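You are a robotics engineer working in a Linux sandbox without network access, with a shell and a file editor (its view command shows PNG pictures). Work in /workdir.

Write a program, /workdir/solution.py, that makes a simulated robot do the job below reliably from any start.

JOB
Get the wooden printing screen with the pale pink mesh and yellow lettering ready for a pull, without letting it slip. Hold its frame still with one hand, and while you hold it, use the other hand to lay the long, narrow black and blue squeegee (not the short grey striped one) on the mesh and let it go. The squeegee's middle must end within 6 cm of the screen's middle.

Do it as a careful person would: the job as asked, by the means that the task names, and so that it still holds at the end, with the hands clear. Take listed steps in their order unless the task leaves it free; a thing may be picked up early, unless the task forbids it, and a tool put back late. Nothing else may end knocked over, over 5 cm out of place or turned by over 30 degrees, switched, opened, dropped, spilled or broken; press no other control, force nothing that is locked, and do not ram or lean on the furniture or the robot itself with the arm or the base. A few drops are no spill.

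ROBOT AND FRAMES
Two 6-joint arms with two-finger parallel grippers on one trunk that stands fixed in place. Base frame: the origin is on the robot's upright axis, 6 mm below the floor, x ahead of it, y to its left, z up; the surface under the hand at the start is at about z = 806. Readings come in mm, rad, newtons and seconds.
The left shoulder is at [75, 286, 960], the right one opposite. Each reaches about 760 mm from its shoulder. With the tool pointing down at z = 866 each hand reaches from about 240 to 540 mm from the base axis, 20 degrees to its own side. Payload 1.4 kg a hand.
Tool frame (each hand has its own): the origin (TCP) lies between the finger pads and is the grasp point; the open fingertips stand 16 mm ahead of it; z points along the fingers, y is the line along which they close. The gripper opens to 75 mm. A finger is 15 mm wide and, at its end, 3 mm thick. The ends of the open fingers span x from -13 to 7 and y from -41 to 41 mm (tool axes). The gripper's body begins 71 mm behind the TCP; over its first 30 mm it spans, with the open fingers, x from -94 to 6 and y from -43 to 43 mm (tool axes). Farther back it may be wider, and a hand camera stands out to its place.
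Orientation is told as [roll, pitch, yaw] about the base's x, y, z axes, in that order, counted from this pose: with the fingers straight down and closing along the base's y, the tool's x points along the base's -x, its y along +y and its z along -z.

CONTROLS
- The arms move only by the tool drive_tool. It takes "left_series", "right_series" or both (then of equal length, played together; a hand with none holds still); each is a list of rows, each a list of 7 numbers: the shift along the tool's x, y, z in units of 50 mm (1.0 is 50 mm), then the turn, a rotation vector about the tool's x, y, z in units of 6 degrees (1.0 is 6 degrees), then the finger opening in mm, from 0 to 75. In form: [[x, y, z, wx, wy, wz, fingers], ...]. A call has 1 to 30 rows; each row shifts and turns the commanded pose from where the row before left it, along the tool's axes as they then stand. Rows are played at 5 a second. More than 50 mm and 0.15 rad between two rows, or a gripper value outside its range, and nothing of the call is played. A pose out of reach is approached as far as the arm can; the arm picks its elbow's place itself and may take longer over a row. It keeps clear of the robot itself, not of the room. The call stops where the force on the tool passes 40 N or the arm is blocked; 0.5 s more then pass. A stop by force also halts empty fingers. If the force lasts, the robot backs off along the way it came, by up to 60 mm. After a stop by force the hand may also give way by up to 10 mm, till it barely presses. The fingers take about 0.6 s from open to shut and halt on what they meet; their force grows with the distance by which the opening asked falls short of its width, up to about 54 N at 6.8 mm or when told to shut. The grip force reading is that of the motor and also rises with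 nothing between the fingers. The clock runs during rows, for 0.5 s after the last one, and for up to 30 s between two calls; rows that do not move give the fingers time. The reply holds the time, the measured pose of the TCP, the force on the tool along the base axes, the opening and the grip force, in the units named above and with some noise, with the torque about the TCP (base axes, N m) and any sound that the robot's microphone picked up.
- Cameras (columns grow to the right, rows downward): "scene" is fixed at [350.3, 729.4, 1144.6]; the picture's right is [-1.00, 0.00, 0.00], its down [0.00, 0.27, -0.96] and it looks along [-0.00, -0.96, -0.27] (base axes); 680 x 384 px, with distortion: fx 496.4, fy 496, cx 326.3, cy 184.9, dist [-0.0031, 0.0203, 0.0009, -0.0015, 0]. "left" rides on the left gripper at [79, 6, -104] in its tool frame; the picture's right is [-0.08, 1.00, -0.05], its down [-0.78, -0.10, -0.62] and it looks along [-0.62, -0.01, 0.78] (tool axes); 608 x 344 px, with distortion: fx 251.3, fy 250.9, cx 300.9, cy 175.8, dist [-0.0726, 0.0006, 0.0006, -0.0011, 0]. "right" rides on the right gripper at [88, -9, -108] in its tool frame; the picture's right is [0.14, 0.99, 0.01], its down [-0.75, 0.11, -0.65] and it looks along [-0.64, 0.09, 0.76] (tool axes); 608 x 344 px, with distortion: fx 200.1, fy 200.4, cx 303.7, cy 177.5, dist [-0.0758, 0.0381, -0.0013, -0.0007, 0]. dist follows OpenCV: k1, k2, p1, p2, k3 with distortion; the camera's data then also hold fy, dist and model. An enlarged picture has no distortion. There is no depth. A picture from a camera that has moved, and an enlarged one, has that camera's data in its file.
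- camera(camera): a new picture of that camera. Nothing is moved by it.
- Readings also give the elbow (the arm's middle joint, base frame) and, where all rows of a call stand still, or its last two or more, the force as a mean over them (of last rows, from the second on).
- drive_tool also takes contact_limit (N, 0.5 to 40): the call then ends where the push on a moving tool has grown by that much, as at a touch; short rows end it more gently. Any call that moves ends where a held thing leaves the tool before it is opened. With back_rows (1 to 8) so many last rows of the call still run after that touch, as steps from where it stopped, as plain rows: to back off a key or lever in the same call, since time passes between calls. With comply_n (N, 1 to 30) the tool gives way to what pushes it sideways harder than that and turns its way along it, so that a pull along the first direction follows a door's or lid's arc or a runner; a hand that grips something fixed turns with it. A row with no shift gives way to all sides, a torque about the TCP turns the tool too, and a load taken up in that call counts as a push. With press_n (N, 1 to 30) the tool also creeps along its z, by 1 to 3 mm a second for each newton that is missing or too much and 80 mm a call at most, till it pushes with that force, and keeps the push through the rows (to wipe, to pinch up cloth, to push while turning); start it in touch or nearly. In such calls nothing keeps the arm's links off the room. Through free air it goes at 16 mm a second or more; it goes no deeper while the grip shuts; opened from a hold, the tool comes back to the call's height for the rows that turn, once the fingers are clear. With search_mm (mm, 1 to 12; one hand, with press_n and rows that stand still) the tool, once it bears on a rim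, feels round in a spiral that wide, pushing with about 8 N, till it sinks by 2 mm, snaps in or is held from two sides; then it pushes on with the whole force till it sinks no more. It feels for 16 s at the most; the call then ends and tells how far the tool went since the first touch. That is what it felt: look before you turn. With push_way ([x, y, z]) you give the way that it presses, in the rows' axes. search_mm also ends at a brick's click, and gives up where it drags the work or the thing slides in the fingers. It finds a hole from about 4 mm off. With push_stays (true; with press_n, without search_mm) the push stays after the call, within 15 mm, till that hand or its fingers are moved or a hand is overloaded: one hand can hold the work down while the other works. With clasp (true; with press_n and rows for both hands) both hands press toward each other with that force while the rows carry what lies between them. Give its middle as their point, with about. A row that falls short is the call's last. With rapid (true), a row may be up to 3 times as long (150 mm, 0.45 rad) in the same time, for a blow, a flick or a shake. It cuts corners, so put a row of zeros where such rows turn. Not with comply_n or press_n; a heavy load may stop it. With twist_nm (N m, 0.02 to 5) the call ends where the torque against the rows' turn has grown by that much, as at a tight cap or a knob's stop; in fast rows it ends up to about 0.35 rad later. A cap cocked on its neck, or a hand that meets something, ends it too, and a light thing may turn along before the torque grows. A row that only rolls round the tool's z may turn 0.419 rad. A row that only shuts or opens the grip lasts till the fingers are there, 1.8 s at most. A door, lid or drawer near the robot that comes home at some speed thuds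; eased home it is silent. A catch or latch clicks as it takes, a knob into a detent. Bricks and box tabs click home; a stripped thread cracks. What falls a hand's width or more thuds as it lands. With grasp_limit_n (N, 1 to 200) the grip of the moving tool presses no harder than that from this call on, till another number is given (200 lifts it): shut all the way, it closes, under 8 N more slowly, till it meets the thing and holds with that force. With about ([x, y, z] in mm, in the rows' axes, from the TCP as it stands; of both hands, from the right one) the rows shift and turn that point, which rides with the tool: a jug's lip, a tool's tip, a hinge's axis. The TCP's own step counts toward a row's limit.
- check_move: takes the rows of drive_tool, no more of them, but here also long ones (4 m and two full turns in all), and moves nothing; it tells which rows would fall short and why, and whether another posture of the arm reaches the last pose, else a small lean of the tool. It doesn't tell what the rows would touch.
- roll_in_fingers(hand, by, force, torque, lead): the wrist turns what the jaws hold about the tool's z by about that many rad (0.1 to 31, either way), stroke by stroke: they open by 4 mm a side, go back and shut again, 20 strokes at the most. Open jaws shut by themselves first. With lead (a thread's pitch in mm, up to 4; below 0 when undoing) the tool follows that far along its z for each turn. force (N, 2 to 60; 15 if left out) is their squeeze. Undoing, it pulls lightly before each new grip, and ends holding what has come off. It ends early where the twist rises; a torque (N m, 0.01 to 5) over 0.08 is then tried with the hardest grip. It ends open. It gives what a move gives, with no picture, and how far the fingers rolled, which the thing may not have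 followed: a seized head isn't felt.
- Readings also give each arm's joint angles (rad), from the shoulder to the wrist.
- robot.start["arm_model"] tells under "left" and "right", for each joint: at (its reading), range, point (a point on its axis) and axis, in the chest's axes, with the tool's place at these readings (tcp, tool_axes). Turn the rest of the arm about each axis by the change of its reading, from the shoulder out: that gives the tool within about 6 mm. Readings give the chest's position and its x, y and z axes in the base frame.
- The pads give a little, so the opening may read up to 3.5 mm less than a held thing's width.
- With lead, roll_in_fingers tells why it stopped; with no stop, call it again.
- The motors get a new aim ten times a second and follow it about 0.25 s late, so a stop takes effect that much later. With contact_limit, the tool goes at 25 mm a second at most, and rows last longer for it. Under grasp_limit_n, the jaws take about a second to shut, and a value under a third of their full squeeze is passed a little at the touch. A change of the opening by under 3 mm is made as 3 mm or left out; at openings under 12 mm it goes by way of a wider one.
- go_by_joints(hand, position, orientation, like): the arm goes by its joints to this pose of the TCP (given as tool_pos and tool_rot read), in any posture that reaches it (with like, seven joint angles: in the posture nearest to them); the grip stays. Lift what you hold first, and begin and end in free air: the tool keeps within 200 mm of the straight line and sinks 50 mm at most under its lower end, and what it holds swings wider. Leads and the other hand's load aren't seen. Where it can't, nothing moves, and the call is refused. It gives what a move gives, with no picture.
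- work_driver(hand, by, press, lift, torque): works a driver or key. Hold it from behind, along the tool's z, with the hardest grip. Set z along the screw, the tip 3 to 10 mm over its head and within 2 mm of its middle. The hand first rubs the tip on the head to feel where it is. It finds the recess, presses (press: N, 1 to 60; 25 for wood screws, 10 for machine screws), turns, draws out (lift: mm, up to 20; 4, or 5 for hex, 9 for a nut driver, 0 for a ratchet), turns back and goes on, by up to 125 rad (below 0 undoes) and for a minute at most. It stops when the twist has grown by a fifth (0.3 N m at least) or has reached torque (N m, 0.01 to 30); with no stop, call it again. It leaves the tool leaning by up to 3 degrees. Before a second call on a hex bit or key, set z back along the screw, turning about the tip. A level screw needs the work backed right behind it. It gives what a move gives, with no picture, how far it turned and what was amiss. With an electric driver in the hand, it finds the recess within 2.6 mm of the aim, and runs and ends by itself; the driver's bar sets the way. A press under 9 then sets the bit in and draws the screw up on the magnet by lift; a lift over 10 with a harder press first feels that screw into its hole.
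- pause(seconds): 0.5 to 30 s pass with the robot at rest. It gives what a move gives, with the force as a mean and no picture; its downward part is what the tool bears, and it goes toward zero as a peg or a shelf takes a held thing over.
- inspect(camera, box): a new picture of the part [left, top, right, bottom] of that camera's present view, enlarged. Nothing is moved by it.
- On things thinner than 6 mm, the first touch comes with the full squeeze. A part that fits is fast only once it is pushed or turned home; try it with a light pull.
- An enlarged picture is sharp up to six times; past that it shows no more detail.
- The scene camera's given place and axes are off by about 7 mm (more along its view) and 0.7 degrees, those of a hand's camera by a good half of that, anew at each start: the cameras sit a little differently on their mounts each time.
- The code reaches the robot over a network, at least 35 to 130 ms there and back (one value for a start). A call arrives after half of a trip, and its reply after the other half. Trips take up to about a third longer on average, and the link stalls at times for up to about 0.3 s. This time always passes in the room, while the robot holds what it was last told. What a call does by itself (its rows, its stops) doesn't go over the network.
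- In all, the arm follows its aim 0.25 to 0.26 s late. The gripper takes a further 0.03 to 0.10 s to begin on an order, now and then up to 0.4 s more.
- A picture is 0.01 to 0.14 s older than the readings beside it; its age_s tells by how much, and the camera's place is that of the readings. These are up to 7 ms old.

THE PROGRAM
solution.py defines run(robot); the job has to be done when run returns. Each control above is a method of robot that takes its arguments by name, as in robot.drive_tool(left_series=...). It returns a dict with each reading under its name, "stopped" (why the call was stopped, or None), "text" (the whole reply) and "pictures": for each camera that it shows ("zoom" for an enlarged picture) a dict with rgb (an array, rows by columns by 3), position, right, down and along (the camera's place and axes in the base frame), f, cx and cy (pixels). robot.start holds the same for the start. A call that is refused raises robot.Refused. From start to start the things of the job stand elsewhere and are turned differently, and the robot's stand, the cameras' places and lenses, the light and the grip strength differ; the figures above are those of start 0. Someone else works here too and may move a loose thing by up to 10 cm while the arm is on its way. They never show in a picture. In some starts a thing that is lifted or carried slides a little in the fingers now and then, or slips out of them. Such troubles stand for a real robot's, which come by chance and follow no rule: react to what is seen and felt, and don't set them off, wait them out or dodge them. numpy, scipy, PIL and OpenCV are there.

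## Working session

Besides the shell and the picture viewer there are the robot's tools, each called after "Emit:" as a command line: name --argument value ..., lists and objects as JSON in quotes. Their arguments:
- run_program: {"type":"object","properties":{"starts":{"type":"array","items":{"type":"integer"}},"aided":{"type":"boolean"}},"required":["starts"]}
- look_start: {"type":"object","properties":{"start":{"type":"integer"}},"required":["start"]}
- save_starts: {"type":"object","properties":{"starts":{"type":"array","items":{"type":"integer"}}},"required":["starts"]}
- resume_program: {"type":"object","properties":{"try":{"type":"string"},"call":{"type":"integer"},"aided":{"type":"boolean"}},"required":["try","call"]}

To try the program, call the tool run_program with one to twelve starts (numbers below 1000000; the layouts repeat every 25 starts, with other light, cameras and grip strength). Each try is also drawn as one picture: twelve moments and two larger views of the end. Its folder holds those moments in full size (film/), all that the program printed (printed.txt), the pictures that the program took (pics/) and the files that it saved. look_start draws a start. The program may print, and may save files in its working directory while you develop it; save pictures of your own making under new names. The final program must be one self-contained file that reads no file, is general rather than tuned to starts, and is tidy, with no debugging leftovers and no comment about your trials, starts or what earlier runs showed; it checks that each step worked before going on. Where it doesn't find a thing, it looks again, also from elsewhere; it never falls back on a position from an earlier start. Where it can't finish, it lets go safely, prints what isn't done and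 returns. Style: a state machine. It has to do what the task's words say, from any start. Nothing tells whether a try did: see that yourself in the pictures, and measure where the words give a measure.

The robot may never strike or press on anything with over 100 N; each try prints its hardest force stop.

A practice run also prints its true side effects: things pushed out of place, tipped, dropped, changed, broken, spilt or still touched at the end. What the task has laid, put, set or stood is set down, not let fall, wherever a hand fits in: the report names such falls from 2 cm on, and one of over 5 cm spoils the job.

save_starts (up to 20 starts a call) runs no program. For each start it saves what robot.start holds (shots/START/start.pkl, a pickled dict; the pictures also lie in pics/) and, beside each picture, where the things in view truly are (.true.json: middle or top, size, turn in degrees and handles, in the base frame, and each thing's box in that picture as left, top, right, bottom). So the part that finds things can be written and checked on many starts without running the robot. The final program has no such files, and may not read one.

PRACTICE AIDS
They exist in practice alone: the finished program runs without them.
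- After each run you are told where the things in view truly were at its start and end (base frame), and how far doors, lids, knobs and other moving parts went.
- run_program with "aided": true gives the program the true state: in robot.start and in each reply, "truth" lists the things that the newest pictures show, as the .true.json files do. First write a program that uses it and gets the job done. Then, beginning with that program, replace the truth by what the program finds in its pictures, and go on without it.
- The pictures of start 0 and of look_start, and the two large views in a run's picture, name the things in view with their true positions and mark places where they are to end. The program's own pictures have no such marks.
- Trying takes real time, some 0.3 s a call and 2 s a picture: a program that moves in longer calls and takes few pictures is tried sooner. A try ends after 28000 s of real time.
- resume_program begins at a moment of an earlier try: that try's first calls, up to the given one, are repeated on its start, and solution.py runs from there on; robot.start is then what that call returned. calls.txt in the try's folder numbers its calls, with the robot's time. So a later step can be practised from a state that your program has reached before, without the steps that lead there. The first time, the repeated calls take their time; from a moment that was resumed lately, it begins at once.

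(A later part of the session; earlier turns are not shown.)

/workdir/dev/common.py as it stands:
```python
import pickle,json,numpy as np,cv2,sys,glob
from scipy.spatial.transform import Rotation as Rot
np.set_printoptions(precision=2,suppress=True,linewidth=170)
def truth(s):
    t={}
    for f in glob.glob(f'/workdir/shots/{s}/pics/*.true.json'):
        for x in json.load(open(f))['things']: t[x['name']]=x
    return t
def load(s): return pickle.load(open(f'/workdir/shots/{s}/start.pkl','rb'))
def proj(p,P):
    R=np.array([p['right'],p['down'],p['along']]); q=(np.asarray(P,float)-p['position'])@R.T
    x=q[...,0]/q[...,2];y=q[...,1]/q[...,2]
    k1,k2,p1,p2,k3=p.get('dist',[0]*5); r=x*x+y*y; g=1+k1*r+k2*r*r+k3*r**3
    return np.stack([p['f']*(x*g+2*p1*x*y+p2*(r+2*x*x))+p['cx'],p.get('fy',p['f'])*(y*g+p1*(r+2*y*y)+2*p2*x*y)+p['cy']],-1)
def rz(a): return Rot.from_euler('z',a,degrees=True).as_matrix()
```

View /workdir/dev/o.jpg

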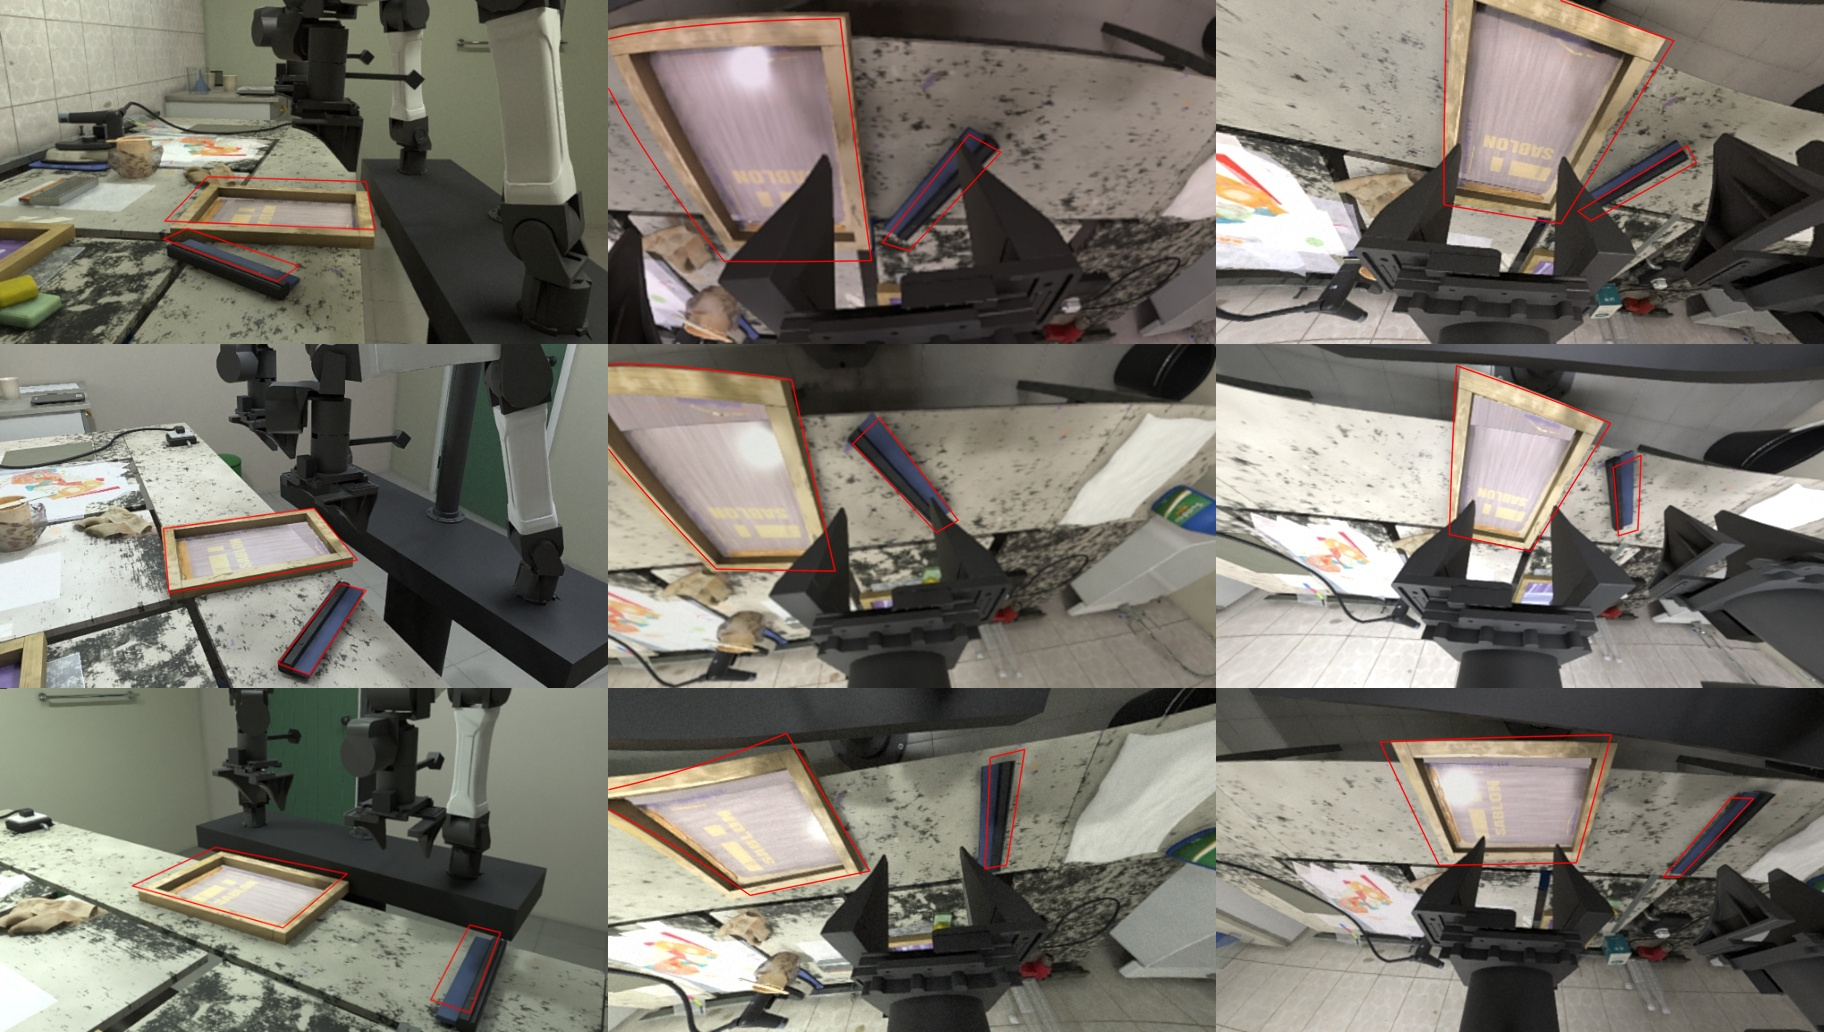

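Emit:
run_program --starts '[5]' --aided true

```text
start 5: the program ran to its end; ended at 3 s after 8 calls; force stops 0; side effects: none; picture: runs/003_start5/film.png
truly, at the start (base frame, mm): peach printing screen middle [379.0, -159.0, 822.0], turned -102.0 degrees; long squeegee middle [384.0, 147.0, 820.0], turned 33.0 degrees
truly, at the end (base frame, mm): peach printing screen middle [379.0, -159.0, 822.0], turned -102.0 degrees; long squeegee middle [384.0, 147.0, 820.0], turned 33.0 degrees; sponge middle [725.0, 196.0, 819.0]
"clock: 1.8\nleft_tool_pos: [315.8, 158.4, 991.4]\nleft_tool_rot: [0.009, -0.002, -0.002]\nleft_contact_force: [5.0, -3.1, 2.2]\nleft_torque: [0.04, 0.01, 0.07]\nleft_grip_width: 75.0\nleft_gripper_force: 0.0\nleft_joint angles: [0.445, 0.23, 0.0, 1.522, 1.391, 1.58, 0.443]\nleft_elbow: [132.9, 265.0, 1217.0]\nright_tool_pos: [298.1, -159.7, 1032.9]\nright_tool_rot: [0.005, -0.023, 0.0]\nright_contact_force: [0.3, -0.3, -0.3]\nright_torque: [0.01, -0.01, -0.01]\nright_grip_width: 75.0\nright_gripper_force: 0.1\nright_joint angles: [0.464, 0.164, 0.0, 1.433, 1.522, 1.576, 0.464]\nright_elbow: [116.0, -272.0, 1220.0]\nleft joints allow a turn about the tool's z of: [2.618, -1.571]\nchest position: [0.1, 0.0, 959.9]\nchest axes: [[1.0, 0.0, 0.0], [0.0, 1.0, 0.0], [0.0, 0.0, 1.0]]", 'clock': 1.8, 'left_tool_pos': [315.8, 158.4, 991.4], 'left_tool_rot': [0.009, -0.002, -0.002], 'left_contact_force': [5.0, -3.1, 2.2], 'left_torque': [0.04, 0.01, 0.07], 'left_grip_width': 75.0, 'left_gripper_force': 0.0, 'left_joint angles': [0.445, 0.23, 0.0, 1.522, 1.391, 1.58, 0.443], 'left_elbow': [132.9, 265.0, 1217.0], 'right_tool_pos': [298.1, -159.7, 1032.9], 'right_tool_rot': [0.005, -0.023, 0.0], 'right_contact_force':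 [0.3, -0.3, -0.3], 'right_torque': [0.01, -0.01, -0.01], 'right_grip_width': 75.0, 'right_gripper_force': 0.1, 'right_joint angles': [0.464, 0.164, 0.0, 1.433, 1.522, 1.576, 0.464], 'right_elbow': [116.0, -272.0, 1220.0], "left joints allow a turn about the tool's z of": [2.618, -1.571], 'chest position': [0.1, 0.0, 959.9], 'chest axes': [[1.0, 0.0, 0.0], [0.0, 1.0, 0.0], [0.0, 0.0, 1.0]]} []
{'stopped': None, 'clock': 2.9, 'left_tool_pos': [315.8, 158.5, 991.3], 'left_tool_rot': [0.009, -0.002, 0.0], 'left_contact_force': [3.7, -1.6, 1.6], 'left_mean force': [3.2, -1.66, 1.62], 'left_torque': [0.05, 0.02, 0.05], 'left_grip_width': 75.0, 'left_gripper_force': 0.1, 'left_joint angles': [0.445, 0.23, 0.0, 1.522, 1.391, 1.58, 0.443], 'left_elbow': [132.9, 265.0, 1217.0], 'right_tool_pos': [298.1, -159.7, 1032.9], 'right_tool_rot': [0.005, -0.023, 0.0], 'right_contact_force': [0.1, 0.7, -0.1], 'right_mean force': [-0.14, -0.22, -0.46], 'right_torque': [0.01, -0.01, 0.0], 'right_grip_width': 75.0, 'right_gripper_force': 0.1, 'right_joint angles': [0.464, 0.164, 0.0, 1.433, 1.522, 1.576, 0.464], 'right_elbow': [116.0, -272.0, 1220.0], 'chest position': [0.1, 0.0, 959.9], 'chest axes': [[1.0, 0.0, 0.0], [0.0, 1.0, 0.0], [0.0, 0.0, 1.0]]} []
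['Refused', 'start']
```

```bash
cd /workdir; ls runs/003_start5 runs/003_start5/*/; cat runs/003_start5/calls.txt; grep -a -i "short" runs/003_start5/printed.txt | cut -c1-1200; cat runs/003_start5/pics/001*.json; python3 -c "
import cv2,glob,numpy as np
f=sorted(glob.glob('runs/003_start5/pics/*zoom*.png'));print(f)
i=[cv2.imread(x) for x in f];print([x.shape for x in i])
i=[cv2.resize(x,(800,560)) for x in i]
cv2.imwrite('dev/o.jpg',np.vstack([np.hstack(i[:2]),np.hstack(i[2:4])]))"
```

```text
runs/003_start5:
calls.txt
film
film.png
pics
printed.txt
solution.py

runs/003_start5/film/:
00_0s.png
01_0s.png
02_0s.png
03_0s.png
04_0s.png
05_0s.png
06_3s.png
07_3s.png
08_3s.png
09_3s.png
10_3s.png
11_3s.png

runs/003_start5/pics/:
000_left.json
000_left.png
000_right.json
000_right.png
000_scene.json
000_scene.png
001_zoom.json
001_zoom.png
002_zoom.json
002_zoom.png
003_zoom.json
003_zoom.png
004_zoom.json
004_zoom.png
005_left.json
005_left.png
1 0.1 s inspect
2 0.2 s inspect
3 0.4 s inspect
4 0.5 s inspect
5 0.7 s camera
6 0.8 s check_move
7 1.8 s drive_tool
8 2.9 s pause
{'stopped': None, 'text': 'left hand would fall short: row 1 (row 1: joint 4 at its end (1 is at the shoulder); short by 329.0 mm and 0.0 rad; no clear posture reaches the last pose from here)', 'left hand would fall short': 'row 1 (row 1: joint 4 at its end (1 is at the shoulder); short by 329.0 mm and 0.0 rad; no clear posture reaches the last pose from here)', 'truth': [{'name': 'peach printing screen', 'centre': [379.0, -159.0, 822.0], 'size': [271.0, 375.0, 25.0], 'yaw': -102.0, 'tilt': 0, 'foot_top_z': [809.0, 834.0]}, {'name': 'long squeegee', 'centre': [384.0, 147.0, 820.0], 'size': [235.0, 52.0, 22.0], 'yaw': 33.0, 'tilt': 0, 'foot_top_z': [809.0, 831.0]}], 'pictures': {}}
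{"position": [711.1, 639.3, 1308.4], "right": [-0.8654, 0.5011, 0.0], "down": [0.2219, 0.3833, -0.8966], "along": [-0.4492, -0.7759, -0.4429], "f": 1474.3, "cx": 267.3, "cy": -165.8, "age_s": 0.058}['runs/003_start5/pics/001_zoom.png', 'runs/003_start5/pics/002_zoom.png', 'runs/003_start5/pics/003_zoom.png', 'runs/003_start5/pics/004_zoom.png']
[(385, 680, 3), (385, 680, 3), (385, 680, 3), (346, 608, 3)]
```

View /workdir/dev/o.jpg

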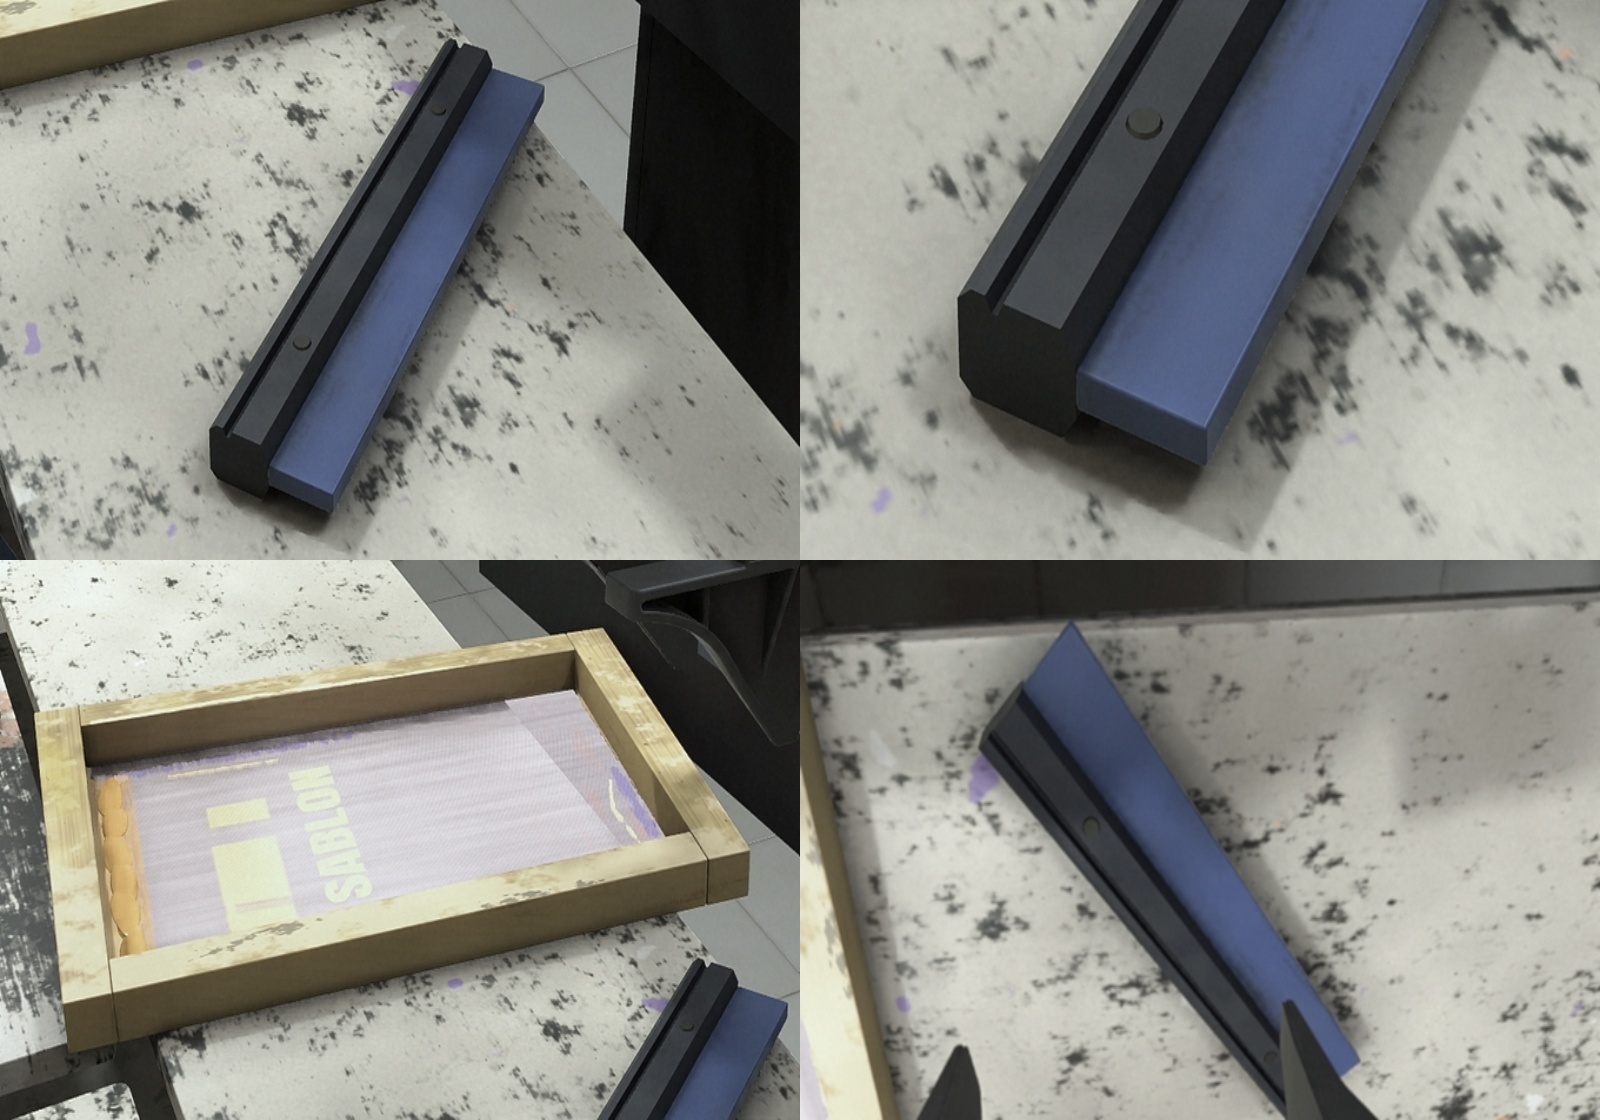

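```bash
cd /workdir; df -h . | tail -1; free -g | head -2; cat > solution.py <<'E'
import numpy as np
from scipy.spatial.transform import Rotation as Rot
np.set_printoptions(precision=1,suppress=True,linewidth=170)
D=np.diag([-1.,1,-1])
def run(robot):
    r=robot.start
    def pose(r): return np.array(r['left_tool_pos']),Rot.from_euler('xyz',r['left_tool_rot']).as_matrix()@D
    p,R=pose(r)
    def go(q,Q=None,n=None,g=75,**k):
        nonlocal p,R,r
        q=np.array(q,float);Q=R if Q is None else Q
        w=Rot.from_matrix(R.T@Q).as_rotvec()
        n=n or int(max(np.linalg.norm(q-p)/25,np.linalg.norm(w)/.1))+1
        rows=[];st=(q-p)/n
        for i in range(n):
            rows.append([*(R.T@st/50),*(np.degrees(w/n)/6),g]);R=R@Rot.from_rotvec(w/n).as_matrix()
        p=q
        r=robot.drive_tool(left_series=[[float(x) for x in a] for a in rows],**k)
        a,A=pose(r)
        print(r['clock'],'cmd',q,'err',a-q,np.degrees(Rot.from_matrix(A@R.T).as_rotvec()),'F',r['left_contact_force'],r['left_grip_width'],r['stopped'])
    go([320,300,950],D)
    for i in range(3): go(p)
    go([320,300,880])
    for i in range(2): go(p)
    for i in range(4): go(p+[2,0,0])
    for i in range(4): go(p+[0,-2,0])
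    for i in range(4): go(p+[0,0,2])
    go([320,300,850])
    go([320,300,810],n=10,contact_limit=6)
    print(r['text'])
    robot.camera(camera='left')
    robot.camera(camera='scene')
    go(p)
    go(p+[0,0,3])
    go(p+[0,0,3])
    go(p+[0,0,100])
    go([400,100,900])
    go([450,-130,900],Rot.from_euler('ZY',[-45,-32],degrees=True).as_matrix()@D)
    print(r['left_joint angles'])
    go(p)
    robot.camera(camera='left')
    robot.camera(camera='scene')
    go([400,150,900],Rot.from_euler('ZY',[-30,0],degrees=True).as_matrix()@D)
    robot.inspect(camera='scene',box=[200,20,500,260])
    robot.camera(camera='left')
    go([400,150,900],Rot.from_euler('ZY',[60,0],degrees=True).as_matrix()@D)
    robot.inspect(camera='scene',box=[200,20,500,260])
    robot.camera(camera='left')
E
```

```text
/dev/vda        252G  1.5G   80G   2% /
               total        used        free      shared  buff/cache   available
Mem:               3           0           3           0           0           3
```

Emit:
run_program --starts '[5]' --aided true

```text
start 5: the program ran to its end; ended at 39 s after 38 calls; force stops 0; side effects: none; picture: runs/004_start5/film.png
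truly, at the start (base frame, mm): peach printing screen middle [379.0, -159.0, 822.0], turned -102.0 degrees; long squeegee middle [384.0, 147.0, 820.0], turned 33.0 degrees
truly, at the end (base frame, mm): peach printing screen middle [379.0, -159.0, 822.0], turned -102.0 degrees; long squeegee middle [384.0, 147.0, 820.0], turned 33.0 degrees; sponge middle [725.0, 196.0, 819.0]; sponge middle [745.0, 187.0, 839.0]
1.5  2.7 -1.4] [ 0.4 -0.  -0.1] F [-2.7, 0.1, -1.9] 75.0 None
16.0 cmd [328. 292. 884.] err [-1.5  2.3 -1.3] [ 0.4  0.1 -0.1] F [0.7, -0.1, -0.6] 75.0 None
16.9 cmd [328. 292. 886.] err [-1.7  2.4 -2.3] [ 0.4  0.3 -0.1] F [-4.0, 0.2, -1.4] 75.0 None
17.7 cmd [328. 292. 888.] err [-1.5  2.7 -2.5] [ 0.4  0.3 -0. ] F [1.1, 1.0, -1.0] 75.0 None
18.7 cmd [320. 300. 850.] err [ 2.  -0.4  4.2] [ 0.5 -0.6  0.1] F [1.8, -0.7, 2.6] 75.0 None
21.3 cmd [320. 300. 810.] err [-0.4  0.3 16.6] [ 0.2 -0.2  0.1] F [0.1, -0.2, -0.5] 75.0 stopped in row 10 (left hand): the force on the tool changed by as much as was asked; the commanded pose now lies on the row's line, as far along as the tool got
clock: 21.3
left_tool_pos: [319.6, 300.3, 826.6]
left_tool_rot: [0.003, -0.004, 0.002]
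left_contact_force: [0.1, -0.2, -0.5]
left_torque: [-0.04, 0.01, 0.06]
left_grip_width: 75.0
left_gripper_force: 0.0
left_joint angles: [0.002, 0.297, 0.0, 2.129, 0.714, 1.574, 0.003]
left_elbow: [157.0, 299.9, 1212.8]
right_tool_pos: [298.2, -159.8, 1032.9]
right_tool_rot: [0.005, -0.023, 0.0]
right_contact_force: [1.1, -0.5, 0.3]
right_torque: [0.01, 0.03, 0.01]
right_grip_width: 75.0
right_gripper_force: 0.1
right_joint angles: [0.464, 0.164, 0.0, 1.433, 1.522, 1.576, 0.464]
right_elbow: [116.0, -272.0, 1220.0]
left joints allow a turn about the tool's z of: [2.094, -2.094]
chest position: [0.1, 0.0, 959.9]
chest axes: [[1.0, 0.0, 0.0], [0.0, 1.0, 0.0], [0.0, 0.0, 1.0]]
stopped in row 10 (left hand): the force on the tool changed by as much as was asked; the commanded pose now lies on the row's line, as far along as the tool got
22.4 cmd [320. 300. 810.] err [-1.   0.1 16.8] [0.1 0.  0.2] F [-2.4, 0.2, -0.6] 75.0 None
23.3 cmd [320. 300. 813.] err [-1.8  0.4 15. ] [0.1 0.3 0.2] F [-3.5, -0.1, -0.7] 75.0 None
24.1 cmd [320. 300. 816.] err [-2.4  0.2 13.3] [0.1 0.7 0.2] F [-1.1, 0.7, -2.3] 75.0 None
25.7 cmd [320. 300. 916.] err [-1.4  0.3 11.9] [0.1 0.8 0.2] F [-1.1, -0.8, -2.8] 75.0 None
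28.2 cmd [400. 100. 900.] err [ 0.7  0.  18.4] [-0.6 -0.3 -0.1] F [-6.8, 4.3, -1.9] 75.0 None
30.8 cmd [ 450. -130.  900.] err [-3.8 26.4 21.8] [1.1 3.3 4.9] F [-5.9, 7.3, -2.7] 75.0 None
[0.808, 0.929, 0.0, 0.744, 0.967, 1.602, 0.108]
31.6 cmd [ 450. -130.  900.] err [-3.8 26.4 21.8] [1.1 3.3 4.9] F [-4.8, 7.5, -1.3] 75.0 None
34.9 cmd [400. 150. 900.] err [-23.2  14.9  23.8] [0.8 3.3 4.2] F [8.1, -4.5, 1.4] 75.0 None
39.0 cmd [400. 150. 900.] err [-23.5  15.2  24.1] [1.  3.3 3.8] F [4.7, -2.6, 0.5] 75.0 None
```

```bash
cd /workdir; head -17 runs/004_start5/printed.txt; python3 -c "
import cv2,glob,numpy as np
f=sorted(glob.glob('runs/004_start5/pics/*.png'))[3:];print(f)
i=[cv2.resize(cv2.imread(x),(760,430)) for x in f]
cv2.imwrite('dev/o.jpg',np.vstack([np.hstack(i[k:k+2]) for k in (0,2,4,6)]))"
```

```text
2.2 cmd [320. 300. 950.] err [ 0.2  1.7 -1.8] [0.4 0.1 0.1] F [1.5, -0.8, 0.4] 75.0 None
3.0 cmd [320. 300. 950.] err [ 0.1  1.7 -1.7] [0.5 0.1 0.2] F [3.6, -0.1, 0.8] 75.0 None
3.9 cmd [320. 300. 950.] err [ 0.1  1.7 -1.7] [0.5 0.1 0.2] F [2.6, -0.4, 0.8] 75.0 None
4.7 cmd [320. 300. 950.] err [ 0.1  1.7 -1.7] [0.5 0.1 0.2] F [3.0, -0.3, 2.1] 75.0 None
6.0 cmd [320. 300. 880.] err [2.5 2.3 3. ] [ 0.5 -0.7  0.1] F [0.3, -0.2, 1.3] 75.0 None
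6.8 cmd [320. 300. 880.] err [2.5 2.5 3. ] [ 0.5 -0.7  0.1] F [-0.2, -0.3, 1.7] 75.0 None
7.7 cmd [320. 300. 880.] err [2.5 2.5 3. ] [ 0.5 -0.7  0.1] F [0.0, 0.7, 1.7] 75.0 None
8.5 cmd [322. 300. 880.] err [-0.5  2.2  0.2] [ 0.5 -0.1  0.1] F [-2.6, 0.2, 0.1] 75.0 None
9.4 cmd [324. 300. 880.] err [-1.2  2.4  0.5] [ 0.5 -0.1  0.1] F [-5.1, -0.5, -0.3] 75.0 None
10.2 cmd [326. 300. 880.] err [-0.7  1.5  0.4] [ 0.5 -0.2  0. ] F [-4.3, 0.0, -0.6] 75.0 None
11.0 cmd [328. 300. 880.] err [-0.9  1.6  0.8] [ 0.5 -0.2  0. ] F [-2.5, -0.6, -0.2] 75.0 None
11.9 cmd [328. 298. 880.] err [-1.   2.6  0.3] [ 0.5 -0.1  0. ] F [-3.7, 0.8, -1.7] 75.0 None
12.7 cmd [328. 296. 880.] err [-0.9  2.4  0.3] [ 0.4 -0.2  0. ] F [-0.9, 1.0, 0.6] 75.0 None
13.5 cmd [328. 294. 880.] err [-1.1  3.   0.4] [ 0.4 -0.1 -0.1] F [-3.2, 1.5, -0.8] 75.0 None
14.3 cmd [328. 292. 880.] err [-1.1  2.8  0.4] [ 0.4 -0.1 -0.1] F [-3.2, 0.7, 0.1] 75.0 None
15.2 cmd [328. 292. 882.] err [-1.5  2.7 -1.4] [ 0.4 -0.  -0.1] F [-2.7, 0.1, -1.9] 75.0 None
16.0 cmd [328. 292. 884.] err [-1.5  2.3 -1.3] [ 0.4  0.1 -0.1] F [0.7, -0.1, -0.6] 75.0 None
['runs/004_start5/pics/025_left.png', 'runs/004_start5/pics/026_scene.png', 'runs/004_start5/pics/035_left.png', 'runs/004_start5/pics/036_scene.png', 'runs/004_start5/pics/038_zoom.png', 'runs/004_start5/pics/039_left.png', 'runs/004_start5/pics/042_zoom.png', 'runs/004_start5/pics/043_left.png']
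```

View /workdir/dev/o.jpg

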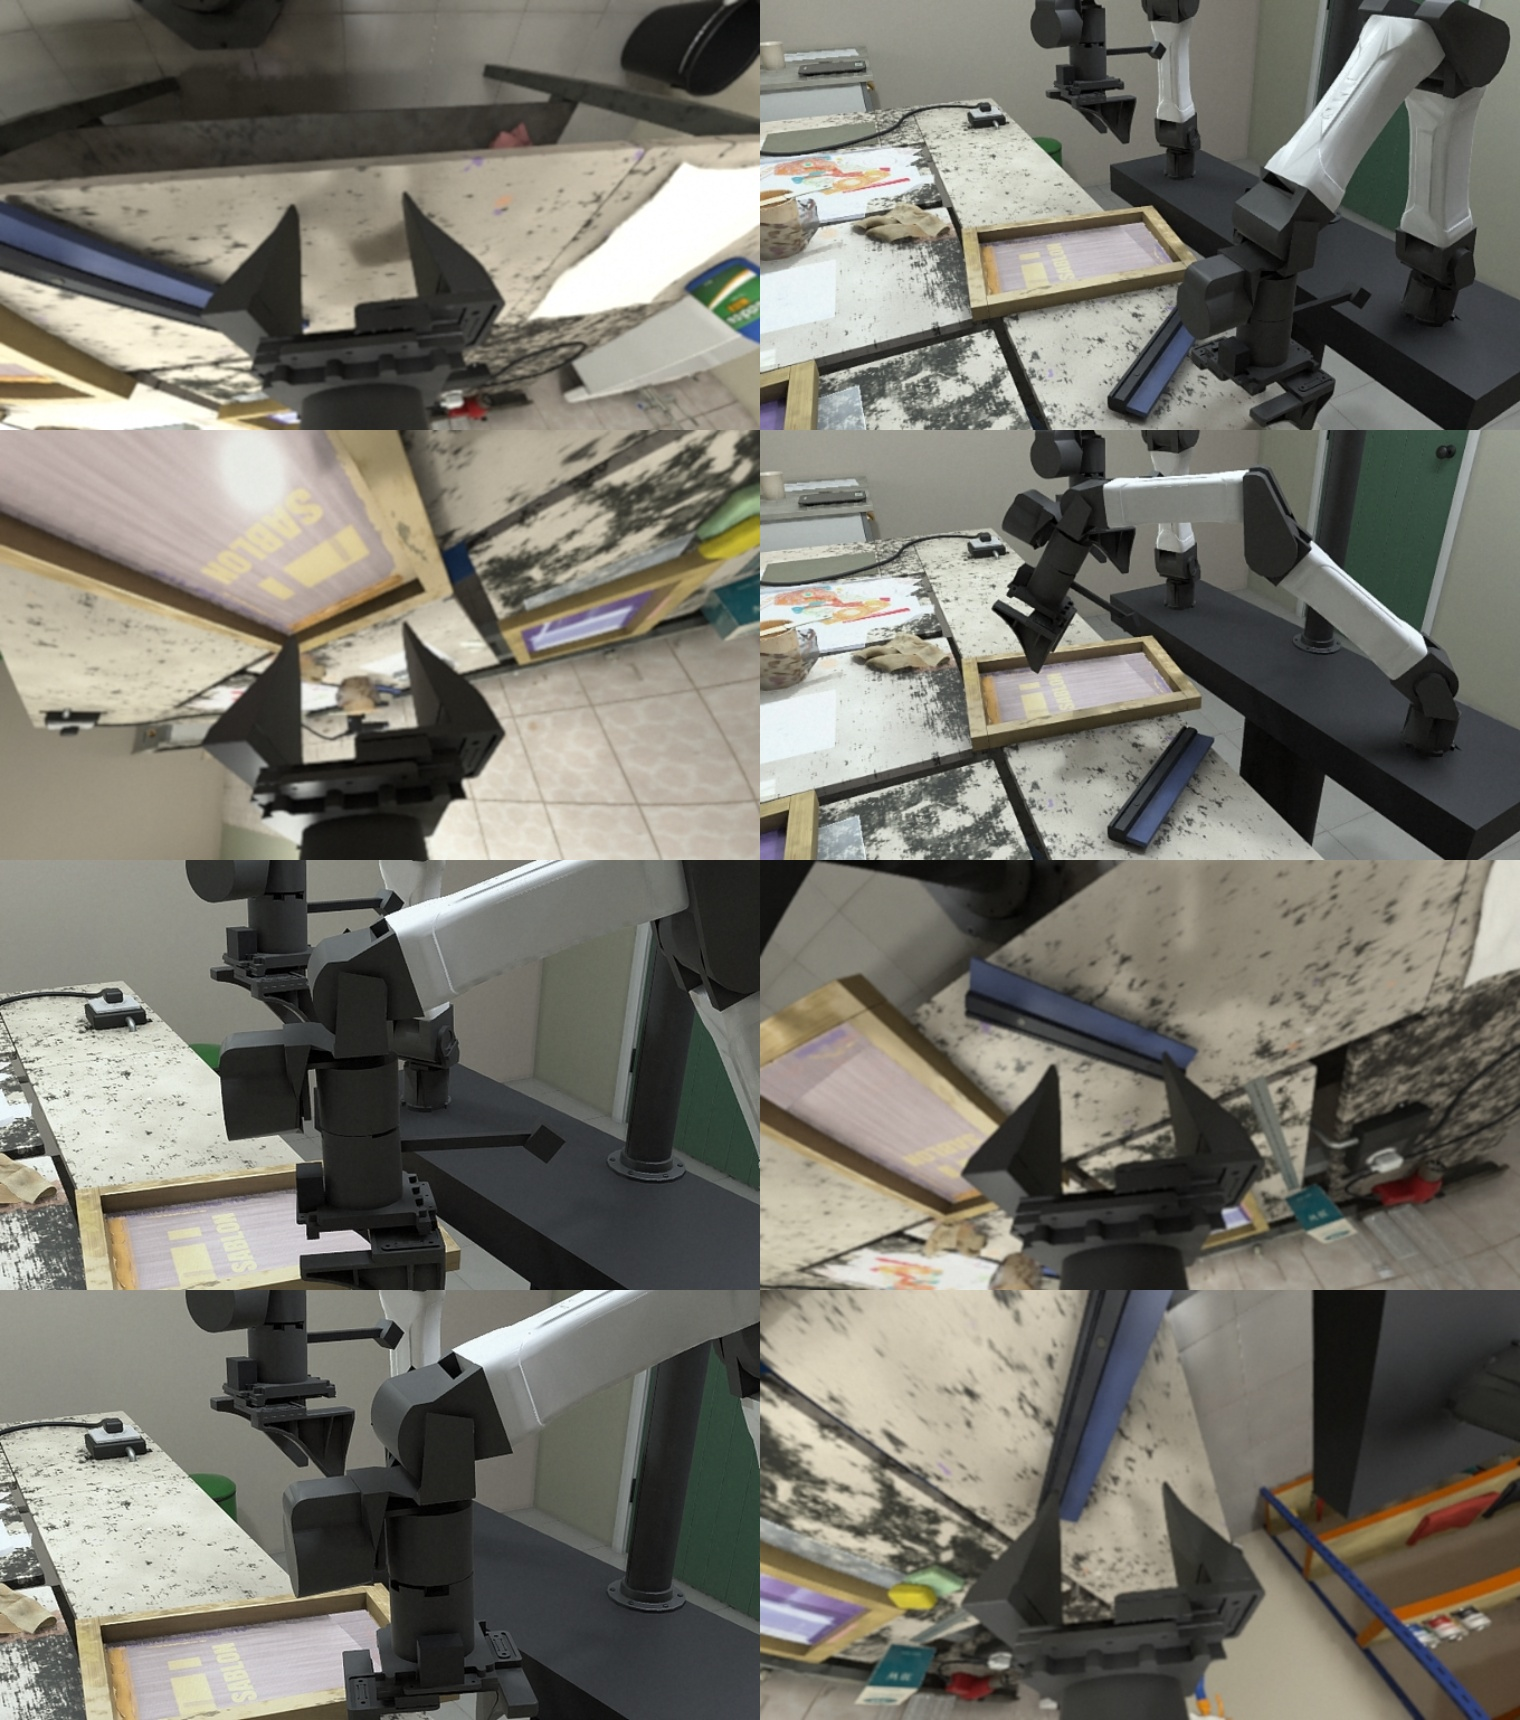

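```bash
cd /workdir; cat > dev/fing.py <<'E'
from common import *
ys=np.arange(-110,110,.2);zs=np.arange(30,-130,-.2)
Y,Z=np.meshgrid(ys,zs);P=np.stack([0*Y,Y,Z],-1)
acc=[]
for s in range(35):
    d=load(s)
    for h in ('left','right'):
        p=d['pictures'][h]
        R=Rot.from_euler('xyz',d[h+'_tool_rot']).as_matrix()@np.diag([-1,1,-1])
        uv=proj(p,P@R.T+d[h+'_tool_pos']).astype('f4')
        g=cv2.remap(p['rgb'].mean(2).astype('f4'),uv[...,0],uv[...,1],1,borderValue=np.nan)
        acc.append(g)
m=np.nan_to_num(np.nanmedian(acc,0))
im=cv2.cvtColor(np.uint8(np.clip(m,0,255)**.7*5.2),cv2.COLOR_GRAY2BGR)
for y in range(-100,101,10):
    cv2.line(im,(int((y+110)*5),0),(int((y+110)*5),2000),(0,150,0),1);cv2.putText(im,str(y),(int((y+110)*5),12),0,.4,(0,0,255))
for z in range(20,-130,-10):
    cv2.line(im,(0,(30-z)*5),(2000,(30-z)*5),(0,150,0),1);cv2.putText(im,str(z),(0,(30-z)*5),0,.4,(0,0,255))
cv2.imwrite('/workdir/dev/o.jpg',im)
E
python3 dev/fing.py
```

```text
/workdir/dev/fing.py:13: RuntimeWarning: All-NaN slice encountered
  m=np.nan_to_num(np.nanmedian(acc,0))
```

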